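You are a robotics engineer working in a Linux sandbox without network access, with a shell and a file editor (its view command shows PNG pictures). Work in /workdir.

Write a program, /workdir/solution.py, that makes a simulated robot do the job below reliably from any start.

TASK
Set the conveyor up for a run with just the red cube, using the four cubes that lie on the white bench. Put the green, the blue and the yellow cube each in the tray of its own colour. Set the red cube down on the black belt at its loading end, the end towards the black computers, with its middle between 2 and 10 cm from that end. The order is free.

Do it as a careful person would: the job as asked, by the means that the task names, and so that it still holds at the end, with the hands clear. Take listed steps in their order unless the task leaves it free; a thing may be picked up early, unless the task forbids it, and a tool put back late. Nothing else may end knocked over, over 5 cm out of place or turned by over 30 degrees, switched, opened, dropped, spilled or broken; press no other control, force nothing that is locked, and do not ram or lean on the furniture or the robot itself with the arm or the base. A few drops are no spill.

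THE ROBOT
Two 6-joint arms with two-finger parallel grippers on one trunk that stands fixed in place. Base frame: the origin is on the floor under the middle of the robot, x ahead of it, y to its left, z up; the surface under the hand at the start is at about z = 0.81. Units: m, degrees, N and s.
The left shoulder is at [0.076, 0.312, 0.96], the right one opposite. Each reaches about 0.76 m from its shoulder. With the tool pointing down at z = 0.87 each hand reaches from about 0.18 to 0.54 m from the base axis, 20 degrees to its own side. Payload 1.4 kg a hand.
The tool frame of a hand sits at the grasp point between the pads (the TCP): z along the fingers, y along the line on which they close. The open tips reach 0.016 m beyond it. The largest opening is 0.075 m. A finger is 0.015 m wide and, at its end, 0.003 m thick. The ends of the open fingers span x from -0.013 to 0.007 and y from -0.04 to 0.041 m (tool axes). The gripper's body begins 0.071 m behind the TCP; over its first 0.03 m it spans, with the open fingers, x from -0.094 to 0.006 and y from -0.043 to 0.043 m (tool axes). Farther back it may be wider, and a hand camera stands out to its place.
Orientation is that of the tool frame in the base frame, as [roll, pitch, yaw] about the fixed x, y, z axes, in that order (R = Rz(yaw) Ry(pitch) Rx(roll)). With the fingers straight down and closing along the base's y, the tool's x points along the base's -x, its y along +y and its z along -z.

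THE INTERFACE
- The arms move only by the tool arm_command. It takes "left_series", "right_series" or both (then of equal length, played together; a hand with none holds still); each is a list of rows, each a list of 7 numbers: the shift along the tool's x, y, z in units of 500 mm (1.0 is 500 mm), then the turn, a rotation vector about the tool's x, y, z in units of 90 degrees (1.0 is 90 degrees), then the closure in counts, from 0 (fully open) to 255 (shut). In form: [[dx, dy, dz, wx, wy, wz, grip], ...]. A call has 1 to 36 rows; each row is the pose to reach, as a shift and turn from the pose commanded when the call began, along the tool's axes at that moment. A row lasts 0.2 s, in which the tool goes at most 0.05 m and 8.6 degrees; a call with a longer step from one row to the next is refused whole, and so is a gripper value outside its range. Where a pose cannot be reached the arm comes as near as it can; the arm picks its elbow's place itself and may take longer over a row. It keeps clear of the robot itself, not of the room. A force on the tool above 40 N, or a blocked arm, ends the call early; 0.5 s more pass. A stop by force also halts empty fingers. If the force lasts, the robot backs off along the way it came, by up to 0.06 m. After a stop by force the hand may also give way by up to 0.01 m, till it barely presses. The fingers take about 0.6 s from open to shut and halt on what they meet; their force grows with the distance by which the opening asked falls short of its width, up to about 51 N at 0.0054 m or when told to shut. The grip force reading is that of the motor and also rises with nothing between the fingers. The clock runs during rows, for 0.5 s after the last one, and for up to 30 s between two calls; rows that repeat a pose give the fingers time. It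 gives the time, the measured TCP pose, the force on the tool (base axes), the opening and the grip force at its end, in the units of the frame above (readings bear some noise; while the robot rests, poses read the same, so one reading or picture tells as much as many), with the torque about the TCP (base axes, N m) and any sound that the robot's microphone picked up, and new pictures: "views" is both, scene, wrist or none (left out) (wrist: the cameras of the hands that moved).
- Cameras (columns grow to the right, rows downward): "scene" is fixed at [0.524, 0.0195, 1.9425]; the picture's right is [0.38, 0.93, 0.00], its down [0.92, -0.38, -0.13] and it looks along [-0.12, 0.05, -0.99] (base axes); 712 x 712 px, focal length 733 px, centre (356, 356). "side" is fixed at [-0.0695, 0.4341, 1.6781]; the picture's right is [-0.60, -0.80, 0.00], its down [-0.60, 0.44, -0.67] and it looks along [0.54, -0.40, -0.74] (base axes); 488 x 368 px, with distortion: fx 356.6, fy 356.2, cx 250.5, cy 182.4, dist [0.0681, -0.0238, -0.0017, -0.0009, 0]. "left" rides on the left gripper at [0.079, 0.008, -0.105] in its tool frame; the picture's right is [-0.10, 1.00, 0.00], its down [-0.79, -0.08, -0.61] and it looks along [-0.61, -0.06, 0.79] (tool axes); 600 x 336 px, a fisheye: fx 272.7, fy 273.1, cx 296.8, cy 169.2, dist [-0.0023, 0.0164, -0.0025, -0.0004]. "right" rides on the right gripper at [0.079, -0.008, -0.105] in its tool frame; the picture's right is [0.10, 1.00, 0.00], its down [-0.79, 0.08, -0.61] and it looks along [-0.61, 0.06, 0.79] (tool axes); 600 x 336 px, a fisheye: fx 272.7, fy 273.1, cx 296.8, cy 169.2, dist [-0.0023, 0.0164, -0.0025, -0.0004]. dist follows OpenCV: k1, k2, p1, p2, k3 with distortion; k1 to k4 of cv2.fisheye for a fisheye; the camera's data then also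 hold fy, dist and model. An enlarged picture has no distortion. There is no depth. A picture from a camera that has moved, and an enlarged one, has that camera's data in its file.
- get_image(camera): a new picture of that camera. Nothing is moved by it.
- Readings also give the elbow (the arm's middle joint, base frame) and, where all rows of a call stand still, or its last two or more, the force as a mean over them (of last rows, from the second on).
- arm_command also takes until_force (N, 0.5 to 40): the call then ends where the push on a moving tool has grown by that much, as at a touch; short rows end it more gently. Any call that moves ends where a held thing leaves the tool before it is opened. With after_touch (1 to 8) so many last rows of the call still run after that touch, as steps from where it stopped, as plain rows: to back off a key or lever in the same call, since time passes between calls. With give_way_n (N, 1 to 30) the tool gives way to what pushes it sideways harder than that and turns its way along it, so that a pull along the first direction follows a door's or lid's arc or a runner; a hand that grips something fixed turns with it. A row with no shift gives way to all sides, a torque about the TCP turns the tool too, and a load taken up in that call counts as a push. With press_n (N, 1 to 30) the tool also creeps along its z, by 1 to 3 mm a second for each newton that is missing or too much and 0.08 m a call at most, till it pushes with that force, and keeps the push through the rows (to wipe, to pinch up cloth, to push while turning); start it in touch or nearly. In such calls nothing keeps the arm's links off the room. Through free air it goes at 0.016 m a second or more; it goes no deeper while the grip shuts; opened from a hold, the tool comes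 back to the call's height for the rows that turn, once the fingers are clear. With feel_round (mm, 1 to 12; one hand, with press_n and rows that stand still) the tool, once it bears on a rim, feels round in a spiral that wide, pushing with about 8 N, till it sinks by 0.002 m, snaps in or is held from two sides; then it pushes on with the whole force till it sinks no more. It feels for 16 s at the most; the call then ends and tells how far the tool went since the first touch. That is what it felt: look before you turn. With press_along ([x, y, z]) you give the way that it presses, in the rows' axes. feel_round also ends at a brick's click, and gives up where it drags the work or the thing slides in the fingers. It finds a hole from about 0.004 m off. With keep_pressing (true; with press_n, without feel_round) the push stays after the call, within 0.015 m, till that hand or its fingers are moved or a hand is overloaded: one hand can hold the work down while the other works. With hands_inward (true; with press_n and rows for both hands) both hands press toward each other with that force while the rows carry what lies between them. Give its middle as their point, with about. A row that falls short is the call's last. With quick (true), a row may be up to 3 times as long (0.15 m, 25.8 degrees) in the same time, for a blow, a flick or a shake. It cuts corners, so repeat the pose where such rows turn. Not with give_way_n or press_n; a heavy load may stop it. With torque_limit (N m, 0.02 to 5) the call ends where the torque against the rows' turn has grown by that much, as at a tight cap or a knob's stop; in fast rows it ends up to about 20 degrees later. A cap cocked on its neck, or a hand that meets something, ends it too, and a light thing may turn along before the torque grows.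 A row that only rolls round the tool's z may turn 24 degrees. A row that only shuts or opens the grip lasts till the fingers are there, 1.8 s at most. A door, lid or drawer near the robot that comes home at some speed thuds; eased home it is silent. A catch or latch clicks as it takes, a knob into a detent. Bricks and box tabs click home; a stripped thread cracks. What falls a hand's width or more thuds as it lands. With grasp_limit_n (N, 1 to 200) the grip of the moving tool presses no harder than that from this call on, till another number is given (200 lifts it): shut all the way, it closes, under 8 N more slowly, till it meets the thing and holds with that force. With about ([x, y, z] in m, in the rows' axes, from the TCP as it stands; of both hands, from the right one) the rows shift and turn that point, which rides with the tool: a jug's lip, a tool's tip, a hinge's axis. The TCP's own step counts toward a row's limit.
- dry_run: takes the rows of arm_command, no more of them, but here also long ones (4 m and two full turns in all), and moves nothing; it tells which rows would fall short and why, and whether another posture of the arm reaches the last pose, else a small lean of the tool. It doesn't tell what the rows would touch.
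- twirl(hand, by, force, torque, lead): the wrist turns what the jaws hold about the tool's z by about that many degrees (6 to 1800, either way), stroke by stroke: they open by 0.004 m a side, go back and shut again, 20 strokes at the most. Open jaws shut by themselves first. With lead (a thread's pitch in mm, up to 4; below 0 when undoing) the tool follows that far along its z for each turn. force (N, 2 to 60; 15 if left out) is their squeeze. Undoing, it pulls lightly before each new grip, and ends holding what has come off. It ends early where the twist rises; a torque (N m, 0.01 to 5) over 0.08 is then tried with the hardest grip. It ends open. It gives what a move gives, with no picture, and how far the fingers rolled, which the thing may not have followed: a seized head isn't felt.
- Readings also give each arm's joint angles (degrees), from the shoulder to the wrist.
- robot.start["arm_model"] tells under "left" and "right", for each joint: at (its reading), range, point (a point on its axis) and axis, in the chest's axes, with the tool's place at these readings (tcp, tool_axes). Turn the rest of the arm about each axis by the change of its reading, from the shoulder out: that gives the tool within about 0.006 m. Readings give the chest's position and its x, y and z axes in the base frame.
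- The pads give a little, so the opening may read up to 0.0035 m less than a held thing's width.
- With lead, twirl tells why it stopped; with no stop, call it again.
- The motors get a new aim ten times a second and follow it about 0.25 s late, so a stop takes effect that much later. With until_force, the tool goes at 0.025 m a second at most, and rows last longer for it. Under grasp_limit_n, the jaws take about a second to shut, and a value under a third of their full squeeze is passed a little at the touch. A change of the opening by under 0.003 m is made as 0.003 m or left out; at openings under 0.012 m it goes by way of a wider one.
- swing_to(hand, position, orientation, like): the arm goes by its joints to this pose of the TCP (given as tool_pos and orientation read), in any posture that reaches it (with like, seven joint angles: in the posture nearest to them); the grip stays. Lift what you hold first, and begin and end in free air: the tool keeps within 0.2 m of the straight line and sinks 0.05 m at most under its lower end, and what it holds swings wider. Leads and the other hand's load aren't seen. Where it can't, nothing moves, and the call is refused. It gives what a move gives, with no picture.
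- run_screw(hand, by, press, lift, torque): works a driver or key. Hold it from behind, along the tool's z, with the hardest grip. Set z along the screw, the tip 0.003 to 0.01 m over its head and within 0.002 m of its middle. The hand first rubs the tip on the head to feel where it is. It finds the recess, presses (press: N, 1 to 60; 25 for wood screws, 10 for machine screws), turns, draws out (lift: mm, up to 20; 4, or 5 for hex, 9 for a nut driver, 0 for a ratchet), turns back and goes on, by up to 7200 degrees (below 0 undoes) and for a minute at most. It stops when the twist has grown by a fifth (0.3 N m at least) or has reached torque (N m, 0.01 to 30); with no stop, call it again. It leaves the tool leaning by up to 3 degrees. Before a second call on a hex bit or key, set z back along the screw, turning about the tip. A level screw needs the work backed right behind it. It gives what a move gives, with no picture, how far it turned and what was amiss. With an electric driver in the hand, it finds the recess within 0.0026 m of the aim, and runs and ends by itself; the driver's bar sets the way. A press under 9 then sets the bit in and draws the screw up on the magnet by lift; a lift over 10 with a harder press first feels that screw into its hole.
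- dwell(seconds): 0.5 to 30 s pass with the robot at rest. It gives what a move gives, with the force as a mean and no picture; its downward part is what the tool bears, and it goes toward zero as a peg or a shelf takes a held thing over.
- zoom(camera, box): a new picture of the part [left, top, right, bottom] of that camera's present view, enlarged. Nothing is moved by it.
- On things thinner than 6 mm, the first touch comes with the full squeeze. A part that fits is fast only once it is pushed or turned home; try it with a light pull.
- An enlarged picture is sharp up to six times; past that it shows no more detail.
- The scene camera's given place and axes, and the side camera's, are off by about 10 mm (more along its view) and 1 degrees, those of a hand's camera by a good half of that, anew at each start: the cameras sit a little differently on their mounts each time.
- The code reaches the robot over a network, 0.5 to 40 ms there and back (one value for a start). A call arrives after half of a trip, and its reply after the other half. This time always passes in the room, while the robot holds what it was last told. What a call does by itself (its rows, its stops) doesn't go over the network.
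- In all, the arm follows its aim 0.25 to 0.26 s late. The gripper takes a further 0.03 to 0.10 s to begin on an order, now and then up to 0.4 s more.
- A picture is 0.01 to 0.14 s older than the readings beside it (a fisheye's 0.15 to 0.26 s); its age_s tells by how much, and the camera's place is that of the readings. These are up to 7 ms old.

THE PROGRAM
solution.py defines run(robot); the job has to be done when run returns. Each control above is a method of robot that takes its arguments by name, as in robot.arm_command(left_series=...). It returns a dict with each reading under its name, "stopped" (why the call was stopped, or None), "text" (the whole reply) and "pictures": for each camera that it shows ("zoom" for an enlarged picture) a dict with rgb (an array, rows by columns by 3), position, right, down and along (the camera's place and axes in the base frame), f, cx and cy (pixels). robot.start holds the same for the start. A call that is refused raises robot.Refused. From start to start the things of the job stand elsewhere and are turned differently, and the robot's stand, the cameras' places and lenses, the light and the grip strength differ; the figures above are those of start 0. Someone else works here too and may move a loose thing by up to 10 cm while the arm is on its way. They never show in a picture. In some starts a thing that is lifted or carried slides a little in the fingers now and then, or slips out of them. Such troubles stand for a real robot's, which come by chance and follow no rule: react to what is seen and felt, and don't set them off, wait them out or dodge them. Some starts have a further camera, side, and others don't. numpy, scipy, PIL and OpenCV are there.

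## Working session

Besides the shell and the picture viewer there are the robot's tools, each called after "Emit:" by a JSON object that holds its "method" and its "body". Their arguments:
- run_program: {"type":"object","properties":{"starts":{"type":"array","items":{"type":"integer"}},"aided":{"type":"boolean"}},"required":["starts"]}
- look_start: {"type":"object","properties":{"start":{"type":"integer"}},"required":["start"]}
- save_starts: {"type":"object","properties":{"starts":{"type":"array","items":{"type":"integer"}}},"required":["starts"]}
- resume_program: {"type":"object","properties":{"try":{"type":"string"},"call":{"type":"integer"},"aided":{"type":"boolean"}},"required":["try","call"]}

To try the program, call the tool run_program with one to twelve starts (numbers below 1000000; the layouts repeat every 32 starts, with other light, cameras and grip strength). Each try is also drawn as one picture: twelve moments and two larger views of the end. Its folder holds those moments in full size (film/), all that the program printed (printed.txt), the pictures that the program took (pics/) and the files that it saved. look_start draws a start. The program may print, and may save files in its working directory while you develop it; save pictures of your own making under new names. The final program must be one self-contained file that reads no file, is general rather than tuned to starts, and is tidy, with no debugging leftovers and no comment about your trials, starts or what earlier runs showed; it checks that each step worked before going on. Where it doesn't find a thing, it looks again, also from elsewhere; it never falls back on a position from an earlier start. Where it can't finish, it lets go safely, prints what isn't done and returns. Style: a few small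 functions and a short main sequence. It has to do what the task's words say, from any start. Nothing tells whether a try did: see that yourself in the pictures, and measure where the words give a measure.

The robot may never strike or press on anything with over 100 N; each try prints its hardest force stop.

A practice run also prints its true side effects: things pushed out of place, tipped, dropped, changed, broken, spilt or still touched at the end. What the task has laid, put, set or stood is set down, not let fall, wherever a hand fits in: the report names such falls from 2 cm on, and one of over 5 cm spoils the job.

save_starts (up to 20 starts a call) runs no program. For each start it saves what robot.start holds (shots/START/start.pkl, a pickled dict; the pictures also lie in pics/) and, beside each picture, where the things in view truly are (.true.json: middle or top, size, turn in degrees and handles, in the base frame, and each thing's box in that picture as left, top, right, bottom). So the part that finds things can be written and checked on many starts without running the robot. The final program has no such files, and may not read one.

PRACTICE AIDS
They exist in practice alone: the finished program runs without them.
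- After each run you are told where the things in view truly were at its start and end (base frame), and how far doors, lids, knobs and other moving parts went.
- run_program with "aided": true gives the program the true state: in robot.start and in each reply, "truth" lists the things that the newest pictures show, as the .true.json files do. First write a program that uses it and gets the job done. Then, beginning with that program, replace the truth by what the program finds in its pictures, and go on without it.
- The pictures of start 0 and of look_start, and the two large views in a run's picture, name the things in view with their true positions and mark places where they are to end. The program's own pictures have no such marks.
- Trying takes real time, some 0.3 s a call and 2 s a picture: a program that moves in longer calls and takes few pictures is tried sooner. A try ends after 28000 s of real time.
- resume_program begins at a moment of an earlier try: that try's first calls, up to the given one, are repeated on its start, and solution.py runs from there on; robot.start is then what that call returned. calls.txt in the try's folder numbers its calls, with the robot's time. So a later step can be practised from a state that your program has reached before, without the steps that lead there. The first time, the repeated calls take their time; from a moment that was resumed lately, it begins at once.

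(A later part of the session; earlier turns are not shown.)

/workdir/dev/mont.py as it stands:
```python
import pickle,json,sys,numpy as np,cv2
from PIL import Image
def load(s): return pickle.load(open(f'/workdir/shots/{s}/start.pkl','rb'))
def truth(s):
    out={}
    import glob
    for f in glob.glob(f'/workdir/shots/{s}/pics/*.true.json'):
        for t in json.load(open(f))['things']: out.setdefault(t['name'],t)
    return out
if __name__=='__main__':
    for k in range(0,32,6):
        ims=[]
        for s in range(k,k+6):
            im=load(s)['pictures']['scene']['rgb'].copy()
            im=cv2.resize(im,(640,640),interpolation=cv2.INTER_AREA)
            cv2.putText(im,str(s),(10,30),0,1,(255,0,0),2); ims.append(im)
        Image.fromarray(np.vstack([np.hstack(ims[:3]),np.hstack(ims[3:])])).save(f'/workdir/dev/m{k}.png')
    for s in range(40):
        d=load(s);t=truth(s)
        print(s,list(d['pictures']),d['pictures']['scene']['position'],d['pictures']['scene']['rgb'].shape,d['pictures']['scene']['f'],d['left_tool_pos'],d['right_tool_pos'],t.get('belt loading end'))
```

View /workdir/dev/m0.png

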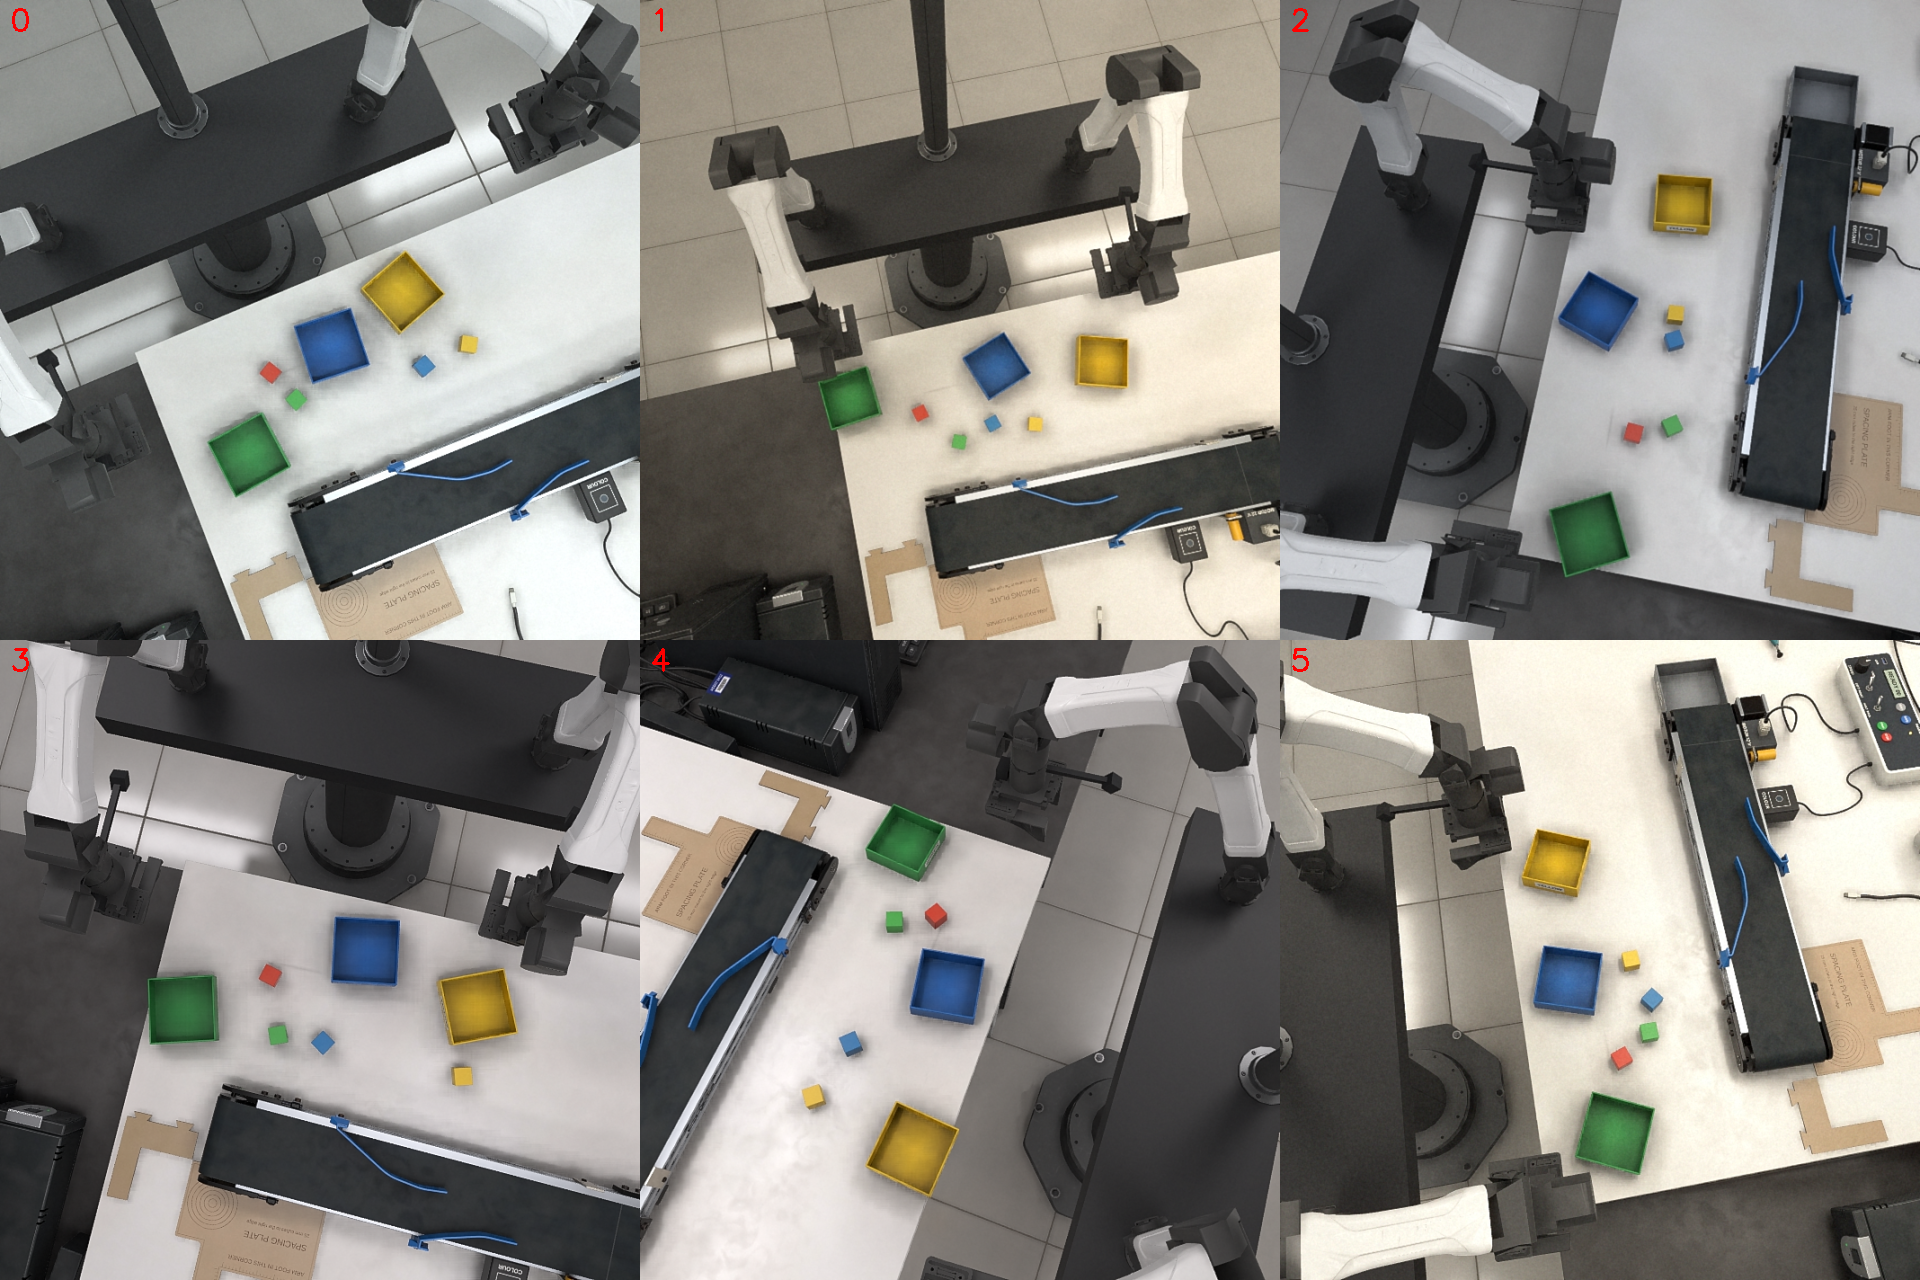

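View /workdir/dev/m6.png

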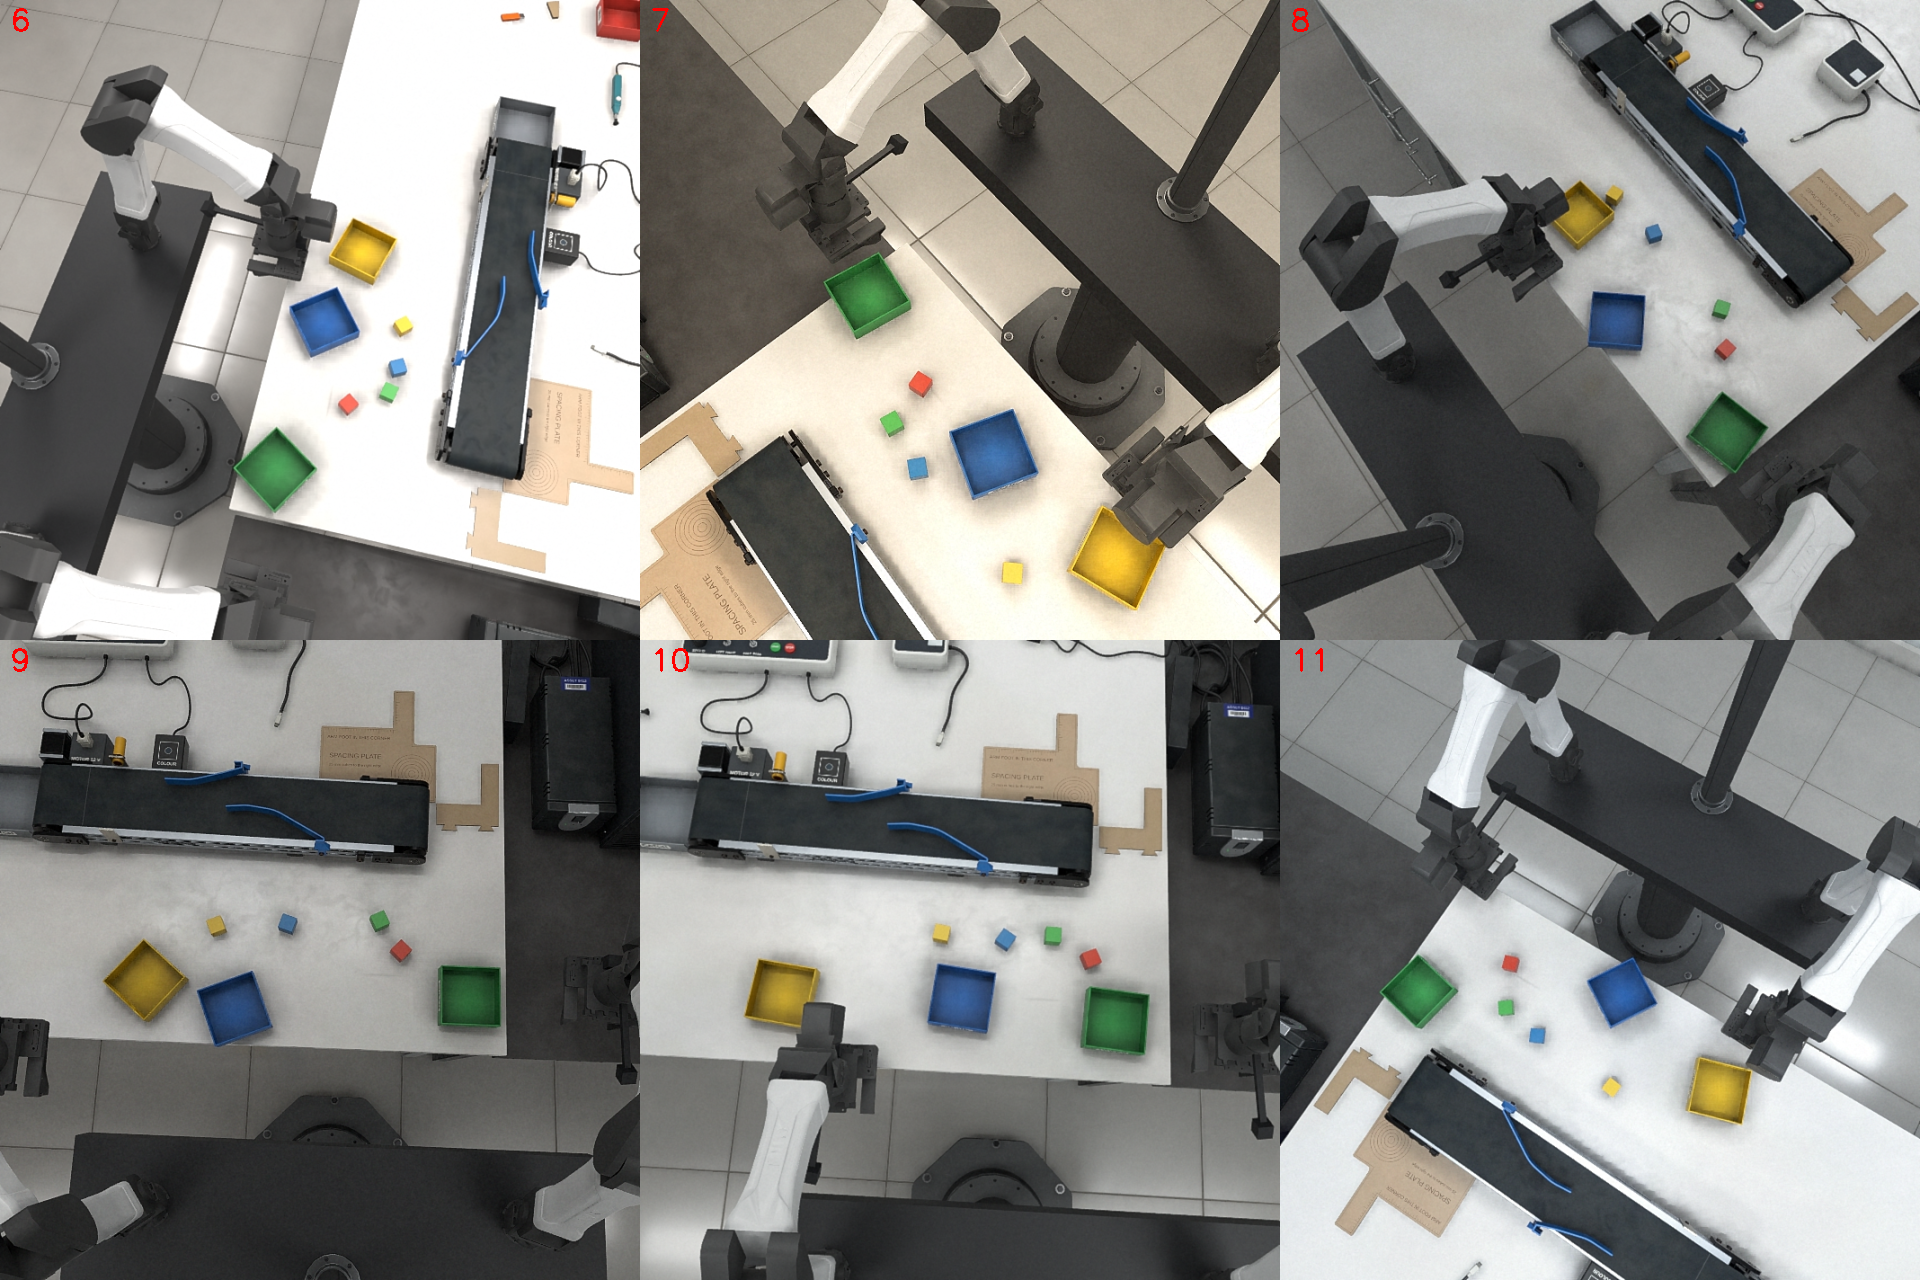

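```bash
cd /workdir/dev && python3 -c "
from mont import *
for s in range(40):
    t=truth(s)
    o=f'{s:2d} '
    for n in ['red cube','green cube','blue cube','yellow cube','green tray','blue tray','yellow tray']:
        if n in t: o+=f\"{n[0]}{n.split()[1][0]}({t[n]['centre'][0]:.3f},{t[n]['centre'][1]:6.3f},{t[n]['yaw']%90:2.0f}) \"
        else: o+=n+' none '
    print(o, {tuple(t[n]['size']) for n in t if 'cube' in n or 'tray' in n}, {tuple(t[n]['foot_top_z']) for n in t if 'cube' in n})
names=set()
for s in range(40): names|=set(truth(s))
print(names)
" | cut -c1-230
```

```text
 0 rc(0.437,-0.027,28) gc(0.492,-0.006,21) bc(0.522, 0.200,18) yc(0.518, 0.279,58) gt(0.541,-0.105, 6) bt(0.436, 0.078,85) yt(0.401, 0.216,18)  {(0.025, 0.025, 0.025), (0.095, 0.095, 0.032)} {(0.9, 0.925)}
 1 rc(0.531,-0.155,14) gc(0.599,-0.095,66) bc(0.580,-0.026,16) yc(0.599, 0.052,72) gt(0.474,-0.279, 6) bt(0.476, 0.006,19) yt(0.513, 0.207,73)  {(0.025, 0.025, 0.025), (0.095, 0.095, 0.032)} {(0.9, 0.925)}
 2 rc(0.531,-0.066,85) gc(0.587,-0.045,33) bc(0.571, 0.091,27) yc(0.567, 0.135, 3) gt(0.491,-0.221,26) bt(0.443, 0.119,69) yt(0.551, 0.336, 5)  {(0.025, 0.025, 0.025), (0.095, 0.095, 0.032)} {(0.9, 0.925)}
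 3 rc(0.515,-0.050,76) gc(0.597,-0.019,23) bc(0.593, 0.047,58) yc(0.595, 0.253,16) gt(0.592,-0.162,16) bt(0.450, 0.078, 9) yt(0.493, 0.253,23)  {(0.025, 0.025, 0.025), (0.095, 0.095, 0.032)} {(0.9, 0.925)}
 4 rc(0.506,-0.049,61) gc(0.562,-0.017,22) bc(0.548, 0.184,45) yc(0.566, 0.272,40) gt(0.597,-0.153,84) bt(0.448, 0.054,10) yt(0.410, 0.290,86)  {(0.025, 0.025, 0.025), (0.095, 0.095, 0.032)} {(0.9, 0.925)}
 5 rc(0.511,-0.122,19) gc(0.560,-0.090, 0) bc(0.575,-0.040,36) yc(0.555, 0.030, 2) gt(0.481,-0.228,65) bt(0.452, 0.014,72) yt(0.466, 0.223,66)  {(0.025, 0.025, 0.025), (0.095, 0.095, 0.032)} {(0.9, 0.925)}
 6 rc(0.526, 0.037,52) gc(0.590, 0.072,77) bc(0.598, 0.119,26) yc(0.595, 0.198,42) gt(0.431,-0.094,57) bt(0.455, 0.175,36) yt(0.497, 0.331,73)  {(0.025, 0.025, 0.025), (0.095, 0.095, 0.032)} {(0.9, 0.925)}
 7 rc(0.502,-0.020,17) gc(0.569,-0.001,80) bc(0.581, 0.071,60) yc(0.572, 0.256,44) gt(0.476,-0.178,81) bt(0.489, 0.123,70) yt(0.454, 0.330,20)  {(0.025, 0.025, 0.025), (0.095, 0.095, 0.032)} {(0.9, 0.925)}
 8 rc(0.538,-0.055, 5) gc(0.582, 0.005,33) bc(0.582, 0.195,72) yc(0.575, 0.304,18) gt(0.443,-0.163,12) bt(0.420, 0.103,47) yt(0.495, 0.312, 5)  {(0.025, 0.025, 0.025), (0.095, 0.095, 0.032)} {(0.9, 0.925)}
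 9 rc(0.483,-0.092,46) gc(0.532,-0.056,26) bc(0.521, 0.096,72) yc(0.513, 0.214,23) gt(0.411,-0.203, 0) bt(0.376, 0.174,22) yt(0.417, 0.322,50)  {(0.025, 0.025, 0.025), (0.095, 0.095, 0.032)} {(0.9, 0.925)}
10 rc(0.562,-0.086,24) gc(0.597,-0.024,89) bc(0.586, 0.053,58) yc(0.590, 0.157,81) gt(0.463,-0.125,85) bt(0.485, 0.118,84) yt(0.476, 0.402,83)  {(0.025, 0.025, 0.025), (0.095, 0.095, 0.032)} {(0.9, 0.925)}
11 rc(0.482,-0.149,18) gc(0.555,-0.111,38) bc(0.568,-0.035,26) yc(0.576, 0.125,84) gt(0.612,-0.262,79) bt(0.423, 0.055,58) yt(0.483, 0.289,17)  {(0.025, 0.025, 0.025), (0.095, 0.095, 0.032)} {(0.9, 0.925)}
12 rc(0.442,-0.070,57) gc(0.568,-0.025,39) bc(0.529, 0.096,43) yc(0.535, 0.185,17) gt(0.536,-0.216,11) bt(0.374, 0.146,14) yt(0.382, 0.289, 2)  {(0.025, 0.025, 0.025), (0.095, 0.095, 0.032)} {(0.9, 0.925)}
13 rc(0.478,-0.125,27) gc(0.576,-0.079,77) bc(0.563, 0.006,33) yc(0.551, 0.178, 3) gt(0.448,-0.237,17) bt(0.459, 0.028, 8) yt(0.432, 0.239, 4)  {(0.025, 0.025, 0.025), (0.095, 0.095, 0.032)} {(0.9, 0.925)}
14 rc(0.509,-0.129, 7) gc(0.592,-0.073, 7) bc(0.600,-0.008,43) yc(0.593, 0.100,48) gt(0.515,-0.239,88) bt(0.428,-0.027, 5) yt(0.443, 0.317,73)  {(0.025, 0.025, 0.025), (0.095, 0.095, 0.032)} {(0.9, 0.925)}
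15 rc(0.526,-0.058,33) gc(0.602,-0.021,55) bc(0.562, 0.134,12) yc(0.580, 0.190, 0) gt(0.513,-0.173,70) bt(0.419, 0.115,42) yt(0.585, 0.288,61)  {(0.025, 0.025, 0.025), (0.095, 0.095, 0.032)} {(0.9, 0.925)}
16 rc(0.482,-0.078,53) gc(0.563,-0.054,21) bc(0.579, 0.031,54) yc(0.563, 0.142,10) gt(0.550,-0.209,79) bt(0.458, 0.039,39) yt(0.557, 0.326,60)  {(0.025, 0.025, 0.025), (0.095, 0.095, 0.032)} {(0.9, 0.925)}
17 rc(0.497,-0.109,70) gc(0.611,-0.084, 1) bc(0.584,-0.009,43) yc(0.597, 0.112,23) gt(0.601,-0.230,61) bt(0.448, 0.013,80) yt(0.487, 0.232,37)  {(0.025, 0.025, 0.025), (0.095, 0.095, 0.032)} {(0.9, 0.925)}
18 rc(0.536,-0.048,60) gc(0.606,-0.026,71) bc(0.574, 0.148,28) yc(0.574, 0.201, 9) gt(0.563,-0.173,14) bt(0.420, 0.080,12) yt(0.583, 0.291,83)  {(0.025, 0.025, 0.025), (0.095, 0.095, 0.032)} {(0.9, 0.925)}
19 rc(0.504,-0.113,10) gc(0.619,-0.096,85) bc(0.579,-0.010,66) yc(0.587, 0.062,13) gt(0.491,-0.234,23) bt(0.445, 0.060,19) yt(0.441, 0.280,32)  {(0.025, 0.025, 0.025), (0.095, 0.095, 0.032)} {(0.9, 0.925)}
20 rc(0.498,-0.014,16) gc(0.596, 0.045, 5) bc(0.592, 0.183,89) yc(0.597, 0.274,36) gt(0.471,-0.132,28) bt(0.488, 0.095,78) yt(0.478, 0.406,79)  {(0.025, 0.025, 0.025), (0.095, 0.095, 0.032)} {(0.9, 0.925)}
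21 rc(0.509, 0.042,47) gc(0.592, 0.086,80) bc(0.591, 0.173, 5) yc(0.584, 0.223,29) gt(0.467,-0.106,74) bt(0.496, 0.213,17) yt(0.494, 0.357,57)  {(0.025, 0.025, 0.025), (0.095, 0.095, 0.032)} {(0.9, 0.925)}
22 rc(0.498,-0.056, 4) gc(0.591,-0.035, 4) bc(0.587, 0.026, 5) yc(0.586, 0.105, 8) gt(0.501,-0.183,29) bt(0.492, 0.046,38) yt(0.521, 0.372,59)  {(0.025, 0.025, 0.025), (0.095, 0.095, 0.032)} {(0.9, 0.925)}
23 rc(0.536,-0.163, 1) gc(0.602,-0.124,85) bc(0.598,-0.016,51) yc(0.598, 0.138, 5) gt(0.545,-0.256, 6) bt(0.493, 0.001,87) yt(0.462, 0.300,72)  {(0.025, 0.025, 0.025), (0.095, 0.095, 0.032)} {(0.9, 0.925)}
24 rc(0.492,-0.100,60) gc(0.551,-0.074,74) bc(0.569,-0.018,35) yc(0.584, 0.125,24) gt(0.600,-0.153,89) bt(0.475, 0.036,70) yt(0.467, 0.304,52)  {(0.025, 0.025, 0.025), (0.095, 0.095, 0.032)} {(0.9, 0.925)}
25 rc(0.515,-0.001,46) gc(0.562, 0.027, 6) bc(0.547, 0.145,25) yc(0.564, 0.252,38) gt(0.462,-0.111,62) bt(0.447, 0.119,51) yt(0.495, 0.403,79)  {(0.025, 0.025, 0.025), (0.095, 0.095, 0.032)} {(0.9, 0.925)}
26 rc(0.512,-0.125, 6) gc(0.556,-0.102,19) bc(0.592, 0.038, 8) yc(0.572, 0.183,24) gt(0.456,-0.223, 2) bt(0.491, 0.062,89) yt(0.416, 0.198,13)  {(0.025, 0.025, 0.025), (0.095, 0.095, 0.032)} {(0.9, 0.925)}
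27 rc(0.518,-0.129,63) gc(0.587,-0.102,67) bc(0.574,-0.018, 3) yc(0.574, 0.119,57) gt(0.535,-0.248,46) bt(0.449, 0.018,46) yt(0.542, 0.213,26)  {(0.025, 0.025, 0.025), (0.095, 0.095, 0.032)} {(0.9, 0.925)}
28 rc(0.531,-0.035,64) gc(0.608, 0.009,49) bc(0.593, 0.057,59) yc(0.596, 0.159,36) gt(0.447,-0.163,22) bt(0.437, 0.069,61) yt(0.530, 0.307,72)  {(0.025, 0.025, 0.025), (0.095, 0.095, 0.032)} {(0.9, 0.925)}
29 rc(0.500,-0.040, 0) gc(0.559,-0.022,74) bc(0.590, 0.036, 0) yc(0.594, 0.205,50) gt(0.491,-0.134,22) bt(0.511, 0.132,87) yt(0.580, 0.384, 4)  {(0.025, 0.025, 0.025), (0.095, 0.095, 0.032)} {(0.9, 0.925)}
30 rc(0.533,-0.139,14) gc(0.589,-0.091,58) bc(0.594, 0.026,18) yc(0.582, 0.206,87) gt(0.524,-0.250, 9) bt(0.479, 0.065, 3) yt(0.504, 0.230,88)  {(0.025, 0.025, 0.025), (0.095, 0.095, 0.032)} {(0.9, 0.925)}
31 rc(0.540,-0.031,84) gc(0.591, 0.031,86) bc(0.588, 0.104, 3) yc(0.596, 0.236,51) gt(0.584,-0.121,73) bt(0.433, 0.011,30) yt(0.435, 0.333,55)  {(0.025, 0.025, 0.025), (0.095, 0.095, 0.032)} {(0.9, 0.925)}
32 rc(0.437,-0.027,28) gc(0.492,-0.006,21) bc(0.522, 0.200,18) yc(0.518, 0.279,58) gt(0.541,-0.105, 6) bt(0.436, 0.078,85) yt(0.401, 0.216,18)  {(0.025, 0.025, 0.025), (0.095, 0.095, 0.032)} {(0.9, 0.925)}
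33 rc(0.531,-0.155,14) gc(0.599,-0.095,66) bc(0.580,-0.026,16) yc(0.599, 0.052,72) gt(0.474,-0.279, 6) bt(0.476, 0.006,19) yt(0.513, 0.207,73)  {(0.025, 0.025, 0.025), (0.095, 0.095, 0.032)} {(0.9, 0.925)}
34 rc(0.531,-0.066,85) gc(0.587,-0.045,33) bc(0.571, 0.091,27) yc(0.567, 0.135, 3) gt(0.491,-0.221,26) bt(0.443, 0.119,69) yt(0.551, 0.336, 5)  {(0.025, 0.025, 0.025), (0.095, 0.095, 0.032)} {(0.9, 0.925)}
35 rc(0.515,-0.050,76) gc(0.597,-0.019,23) bc(0.593, 0.047,58) yc(0.595, 0.253,16) gt(0.592,-0.162,16) bt(0.450, 0.078, 9) yt(0.493, 0.253,23)  {(0.025, 0.025, 0.025), (0.095, 0.095, 0.032)} {(0.9, 0.925)}
36 rc(0.506,-0.049,61) gc(0.562,-0.017,22) bc(0.548, 0.184,45) yc(0.566, 0.272,40) gt(0.597,-0.153,84) bt(0.448, 0.054,10) yt(0.410, 0.290,86)  {(0.025, 0.025, 0.025), (0.095, 0.095, 0.032)} {(0.9, 0.925)}
37 rc(0.511,-0.122,19) gc(0.560,-0.090, 0) bc(0.575,-0.040,36) yc(0.555, 0.030, 2) gt(0.481,-0.228,65) bt(0.452, 0.014,72) yt(0.466, 0.223,66)  {(0.025, 0.025, 0.025), (0.095, 0.095, 0.032)} {(0.9, 0.925)}
38 rc(0.526, 0.037,52) gc(0.590, 0.072,77) bc(0.598, 0.119,26) yc(0.595, 0.198,42) gt(0.431,-0.094,57) bt(0.455, 0.175,36) yt(0.497, 0.331,73)  {(0.025, 0.025, 0.025), (0.095, 0.095, 0.032)} {(0.9, 0.925)}
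39 rc(0.502,-0.020,17) gc(0.569,-0.001,80) bc(0.581, 0.071,60) yc(0.572, 0.256,44) gt(0.476,-0.178,81) bt(0.489, 0.123,70) yt(0.454, 0.330,20)  {(0.025, 0.025, 0.025), (0.095, 0.095, 0.032)} {(0.9, 0.925)}
{'stabiliser button', 'red cube', 'green tray', 'blue cube', 'blue tray', 'near computer button', 'belt loading end', 'green cube', 'corner jig', 'yellow cube', 'yellow tray'}
```

```bash
cd /workdir/dev && python3 -c "
from mont import *
ims=[]
for s in [1,2,3,6]:
    d=load(s)['pictures']
    ims.append(np.hstack([d['left']['rgb'],d['right']['rgb'],cv2.resize(d['side']['rgb'],(446,336))]))
Image.fromarray(np.vstack(ims)).save('w.png')
for s in range(0,40,3):
    d=load(s)['pictures']
    print(s,d['side']['position'],d['side']['along'],d['side']['rgb'].shape,d['side']['f'],d['left']['f'],d['left']['dist'],d['left']['cx'],d['right']['f'],d['right']['rgb'].shape, d['scene'].get('dist'))
"
```

```text
0 [-0.0695  0.4341  1.6781] [ 0.5366 -0.3999 -0.7431] (368, 488, 3) 356.6 272.7 [-0.0023  0.0164 -0.0025 -0.0004] 296.8 272.7 (336, 600, 3) None
3 [ 0.4738 -0.6216  1.6164] [ 0.0161  0.7584 -0.6516] (368, 488, 3) 435.3 272.7 [-0.0023  0.0164 -0.0025 -0.0004] 296.8 272.7 (336, 600, 3) None
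6 [1.0051 0.2982 1.6901] [-0.6358 -0.2028 -0.7447] (368, 488, 3) 386.3 272.7 [-0.0023  0.0164 -0.0025 -0.0004] 296.8 272.7 (336, 600, 3) None
9 [ 0.5483 -0.5889  1.7404] [-0.1685  0.6604 -0.7318] (368, 488, 3) 415.5 272.7 [-0.0023  0.0164 -0.0025 -0.0004] 296.8 272.7 (336, 600, 3) None
12 [1.1072 0.1907 1.6802] [-0.7109 -0.1741 -0.6814] (368, 488, 3) 473.9 272.7 [-0.0023  0.0164 -0.0025 -0.0004] 296.8 272.7 (336, 600, 3) None
15 [ 1.0049 -0.247   1.651 ] [-0.6008  0.3185 -0.7332] (368, 488, 3) 378.4 272.7 [-0.0023  0.0164 -0.0025 -0.0004] 296.8 272.7 (336, 600, 3) None
18 [ 0.2673 -0.4636  1.6991] [ 0.2097  0.5753 -0.7906] (368, 488, 3) 323.7 272.7 [-0.0023  0.0164 -0.0025 -0.0004] 296.8 272.7 (336, 600, 3) None
21 [1.2115 0.1492 1.5629] [-0.7942 -0.027  -0.6071] (368, 488, 3) 449.5 272.7 [-0.0023  0.0164 -0.0025 -0.0004] 296.8 272.7 (336, 600, 3) None
24 [ 1.1085 -0.1308  1.6826] [-0.6488  0.1933 -0.736 ] (368, 488, 3) 411.6 272.7 [-0.0023  0.0164 -0.0025 -0.0004] 296.8 272.7 (336, 600, 3) None
27 [ 1.0875 -0.3409  1.5796] [-0.6765  0.3393 -0.6536] (368, 488, 3) 398.7 272.7 [-0.0023  0.0164 -0.0025 -0.0004] 296.8 272.7 (336, 600, 3) None
30 [0.8101 0.5442 1.653 ] [-0.3929 -0.6191 -0.6799] (368, 488, 3) 449.7 272.7 [-0.0023  0.0164 -0.0025 -0.0004] 296.8 272.7 (336, 600, 3) None
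33 [ 0.8245 -0.5937  1.6225] [-0.4356  0.609  -0.6629] (368, 488, 3) 423.7 272.7 [-0.0023  0.0164 -0.0025 -0.0004] 296.8 272.7 (336, 600, 3) None
36 [1.0801 0.5332 1.534 ] [-0.7112 -0.4583 -0.5331] (368, 488, 3) 449.6 272.7 [-0.0023  0.0164 -0.0025 -0.0004] 296.8 272.7 (336, 600, 3) None
39 [ 1.0158 -0.4221  1.5655] [-0.6425  0.4633 -0.6103] (368, 488, 3) 421.7 272.7 [-0.0023  0.0164 -0.0025 -0.0004] 296.8 272.7 (336, 600, 3) None
```

View /workdir/dev/w.png

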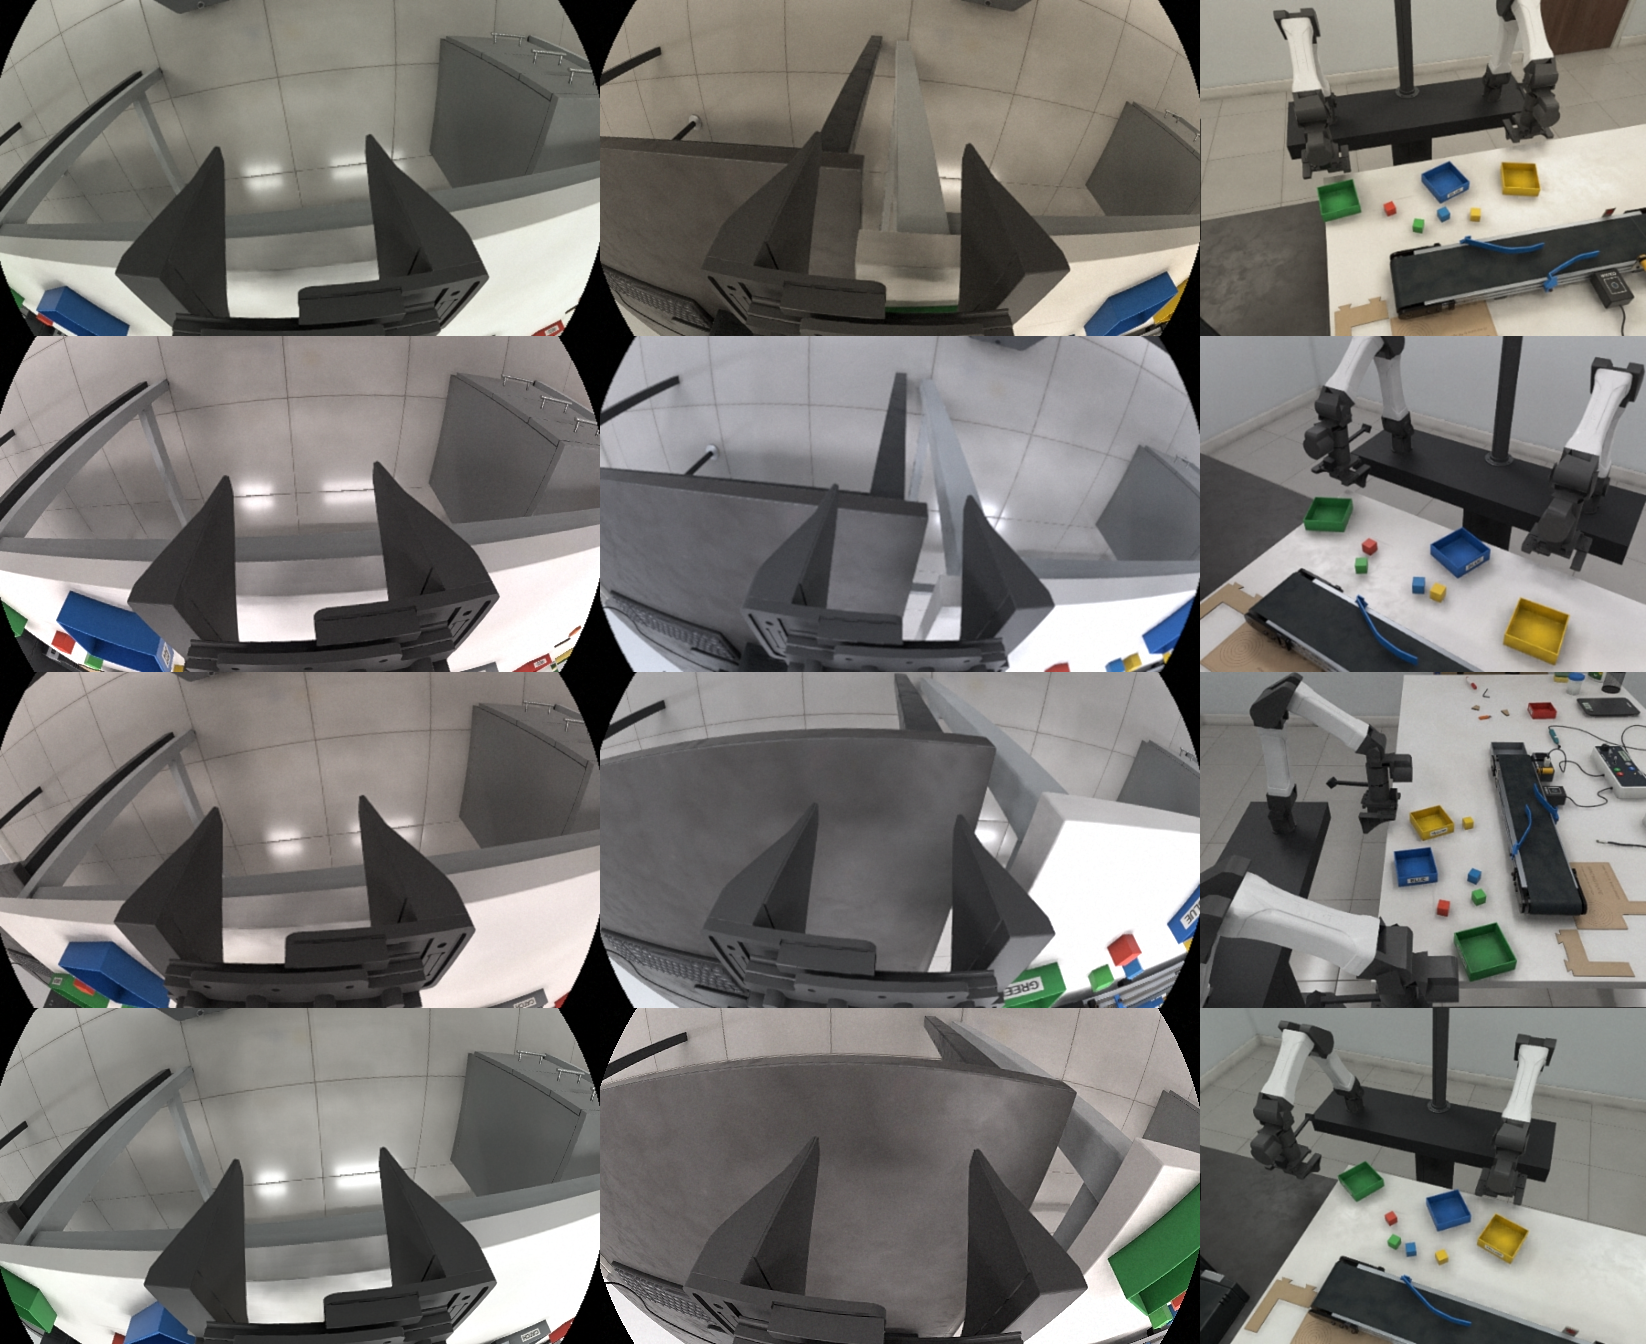

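```bash
cd /workdir/dev && cat > kin.py <<'E'
import numpy as np
from scipy.spatial.transform import Rotation as Rot
def fk(model,q,chest=(0,0,0.96)):
    R=np.eye(3);p=np.zeros(3);pts=[]
    for a,pt,q0,qq in zip(model['axis'],model['point'],model['at'],q):
        a=np.array(a);pt=np.array(pt)
        pts.append(R@pt+p+chest)
        if np.linalg.norm(a)<.5: continue
        r=Rot.from_rotvec(a/np.linalg.norm(a)*np.radians(qq-q0)).as_matrix()
        p=p+R@(pt-r@pt);R=R@r
    return R@np.array(model['tool_axes']).T,R@np.array(model['tcp'])+p+chest,pts
E
python3 -c "
from mont import *
from kin import *
np.set_printoptions(precision=4,suppress=True)
for s in [0,1,2,3,9]:
  m=load(s)['arm_model']
  for h in ['left','right']:
    R,p,pts=fk(m[h],[0,0,0,90,90,90,0])
    print(s,h,p,np.array(pts)[[0,1,3,4,5,6]].round(4).tolist(),Rot.from_matrix(R).as_euler('xyz',degrees=True))
m=load(0)['arm_model']
for h in ['left','right']:
  for j in [0,5,6]:
    q=[0,0,0,90,90,90,0];q[j]+=30
    R,p,pts=fk(m[h],q);print(h,j,p,R[:,0],R[:,2])
"

```

```text
0 left [0.281  0.2999 1.0437] [[0.06, 0.3, 0.9191], [0.08, 0.3, 0.96], [0.08, 0.3, 1.224], [0.325, 0.3, 1.284], [0.3645, 0.3, 1.21], [0.325, 0.3, 1.1747]] [ 179.996     0.0013 -179.9968]
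0 right [ 0.2809 -0.3     1.0437] [[0.06, -0.3, 0.9191], [0.08, -0.3, 0.96], [0.0801, -0.2999, 1.224], [0.325, -0.3, 1.284], [0.3645, -0.3, 1.2099], [0.325, -0.3, 1.1747]] [179.9983  -0.009  179.9958]
1 left [0.281  0.3    1.0437] [[0.06, 0.3, 0.9191], [0.08, 0.3, 0.96], [0.08, 0.3, 1.224], [0.325, 0.3, 1.284], [0.3645, 0.3, 1.21], [0.325, 0.3, 1.1747]] [179.9962   0.0072 179.9954]
1 right [ 0.2811 -0.3     1.0437] [[0.06, -0.3, 0.9191], [0.08, -0.3, 0.96], [0.0801, -0.3, 1.224], [0.325, -0.3, 1.284], [0.3645, -0.3, 1.2099], [0.325, -0.3, 1.1747]] [-179.9994    0.0031 -179.9937]
2 left [0.281  0.3    1.0437] [[0.06, 0.3, 0.9191], [0.08, 0.3, 0.96], [0.08, 0.2999, 1.224], [0.325, 0.3, 1.284], [0.3645, 0.3, 1.21], [0.325, 0.3, 1.1747]] [179.9952   0.0021 179.9982]
2 right [ 0.281  -0.3001  1.0438] [[0.06, -0.3, 0.9191], [0.08, -0.3, 0.96], [0.08, -0.3, 1.224], [0.3251, -0.3, 1.284], [0.3645, -0.3001, 1.2101], [0.325, -0.3001, 1.1747]] [-179.9989   -0.0025  179.9965]
3 left [0.281  0.3    1.0437] [[0.06, 0.3, 0.9191], [0.08, 0.2999, 0.96], [0.08, 0.3, 1.224], [0.325, 0.3, 1.284], [0.3644, 0.3, 1.21], [0.3249, 0.3, 1.1747]] [ 179.9994    0.0077 -179.9942]
3 right [ 0.281  -0.3     1.0437] [[0.06, -0.3, 0.9191], [0.08, -0.3, 0.96], [0.08, -0.3, 1.224], [0.325, -0.3, 1.284], [0.3645, -0.3, 1.21], [0.325, -0.3, 1.1747]] [ 179.9998    0.003  -179.9986]
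9 left [0.2809 0.3    1.0437] [[0.06, 0.3, 0.9191], [0.08, 0.3, 0.96], [0.0799, 0.3, 1.224], [0.325, 0.2999, 1.284], [0.3644, 0.3, 1.21], [0.325, 0.3, 1.1747]] [-179.9975    0.0031 -179.9997]
9 right [ 0.281  -0.3     1.0437] [[0.06, -0.3, 0.9191], [0.08, -0.3, 0.96], [0.08, -0.3, 1.224], [0.325, -0.3, 1.284], [0.3645, -0.3, 1.21], [0.325, -0.3, 1.1747]] [-179.9964   -0.0061 -179.9973]
left 0 [0.2514 0.1894 1.0437] [-0.8661  0.5    -0.    ] [ 0.      0.0001 -1.    ]
left 5 [0.281  0.3831 1.0659] [-1.     -0.     -0.0001] [-0.     0.5   -0.866]
left 6 [0.287  0.2779 1.0437] [-0.866  -0.5001 -0.0001] [ 0.      0.0001 -1.    ]
right 0 [ 0.2513 -0.1895  1.0437] [-0.8661 -0.4999  0.0001] [-0.0002 -0.0001 -1.    ]
right 5 [ 0.2809 -0.3831  1.066 ] [-1.      0.      0.0002] [-0.0002 -0.5    -0.8661]
right 6 [ 0.2869 -0.278   1.0437] [-0.866   0.5001  0.0001] [-0.0002  0.     -1.    ]
```

```bash
cd /workdir && cat > dev/base.py <<'E'
import pickle
import numpy as np
from scipy.spatial.transform import Rotation as Rot

LOG=[]
def rec(name,r):
    LOG.append((name,r)); return r
def dump():
    pickle.dump(LOG,open('log.pkl','wb'))

def tool_axes(az,pitch):
    a,p=np.radians([az,pitch])
    z=np.array([np.cos(a)*np.cos(p),np.sin(a)*np.cos(p),-np.sin(p)])
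    y=np.array([-np.sin(a),np.cos(a),0.])
    return np.column_stack([np.cross(y,z),y,z])

class Arm:
    def __init__(s,robot,side):
        s.robot=robot;s.side=side;s.r=robot.start
        s.R,s.p=s.read();s.grip=0
    def read(s):
        return Rot.from_euler('xyz',s.r[s.side+'_orientation'],degrees=True).as_matrix(),np.array(s.r[s.side+'_tool_pos'])
    def rows(s,R,p,step=0.03,turn=6):
        d=s.R.T@(p-s.p);w=Rot.from_matrix(s.R.T@R).as_rotvec(degrees=True)
        n=int(max(1,np.ceil(np.linalg.norm(d)/step),np.ceil(np.linalg.norm(w)/turn)))
        return [list(d*k/n/0.5)+list(w*k/n/90)+[s.grip] for k in range(1,n+1)]
    def go(s,R,p,step=0.03,turn=6,hold=1,**kw):
        p=np.array(p,float)
        rows=s.rows(R,p,step,turn);rows+=[rows[-1]]*hold
        s.r=rec('go',s.robot.arm_command(**{s.side+'_series':[[float(v) for v in r] for r in rows]},**kw))
        s.R,s.p=R,p
        Rm,pm=s.read()
        print(s.side,'cmd',p.round(4),'err mm',((pm-p)*1000).round(1),'rot',Rot.from_matrix(Rm@R.T).as_rotvec(degrees=True).round(1),'F',s.r[s.side+'_wrist_force'],'w',s.r[s.side+'_width'],s.r[s.side+'_grip_force'],s.r['stopped'],'t',s.r['time_s'])
        return s.r
E
cat dev/base.py > solution.py && cat >> solution.py <<'E'

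def px(c,p):
    d=np.array(p)-c['position']
    return np.array([c['cx']+c['f']*d@c['right']/(d@c['along']),c['cy']+c['f']*d@c['down']/(d@c['along'])])
def run(robot):
    import os;print(os.getcwd(),os.listdir('.'))
    rec('start',robot.start)
    L=Arm(robot,'left');Rr=Arm(robot,'right')
    c=robot.start['pictures']['scene']
    def shot(a):
        R,p=a.read();u=px(c,p-0.11*R[:,2])
        rec('zoom',robot.zoom(camera='scene',box=[int(u[0]-130),int(u[1]-130),int(u[0]+130),int(u[1]+130)]))
    for a in (L,Rr): a.go(a.R,a.p+[0,0,0.2])
    L.go(tool_axes(-20,0),[0.66,0.1,1.15],views='both')
    print(L.r['text'])
    shot(L)
    L.go(tool_axes(-20,0)@Rot.from_euler('z',90,degrees=True).as_matrix(),[0.64,0.1,1.19],views='both')
    shot(L)
    L.go(tool_axes(-20,50),[0.55,0.12,1.05],views='both')
    print(robot.dry_run(left_series=L.rows(tool_axes(-20,50),np.array([0.75,0.03,1.05])))['text'])
    L.go(tool_axes(-20,50),[0.75,0.03,1.05],views='none')
    print(L.r['text'])
    L.go(tool_axes(-20,50),[0.55,0.12,1.05],views='none')
    for k in range(4): L.go(L.R,L.p+[0.002,0,0])
    for k in range(4): L.go(L.R,L.p+[0,0.002,0])
    for k in range(4): L.go(L.R,L.p+[0,0,0.002])
    for k in range(4): L.go(L.R,L.p+[0,0,-0.002])
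    for g in (60,120,180,255,0):
        L.grip=g;L.go(L.R,L.p,views='wrist')
    print(L.r.keys(),L.r.get('truth'))
    dump()
E
```

```text
(no output)
```

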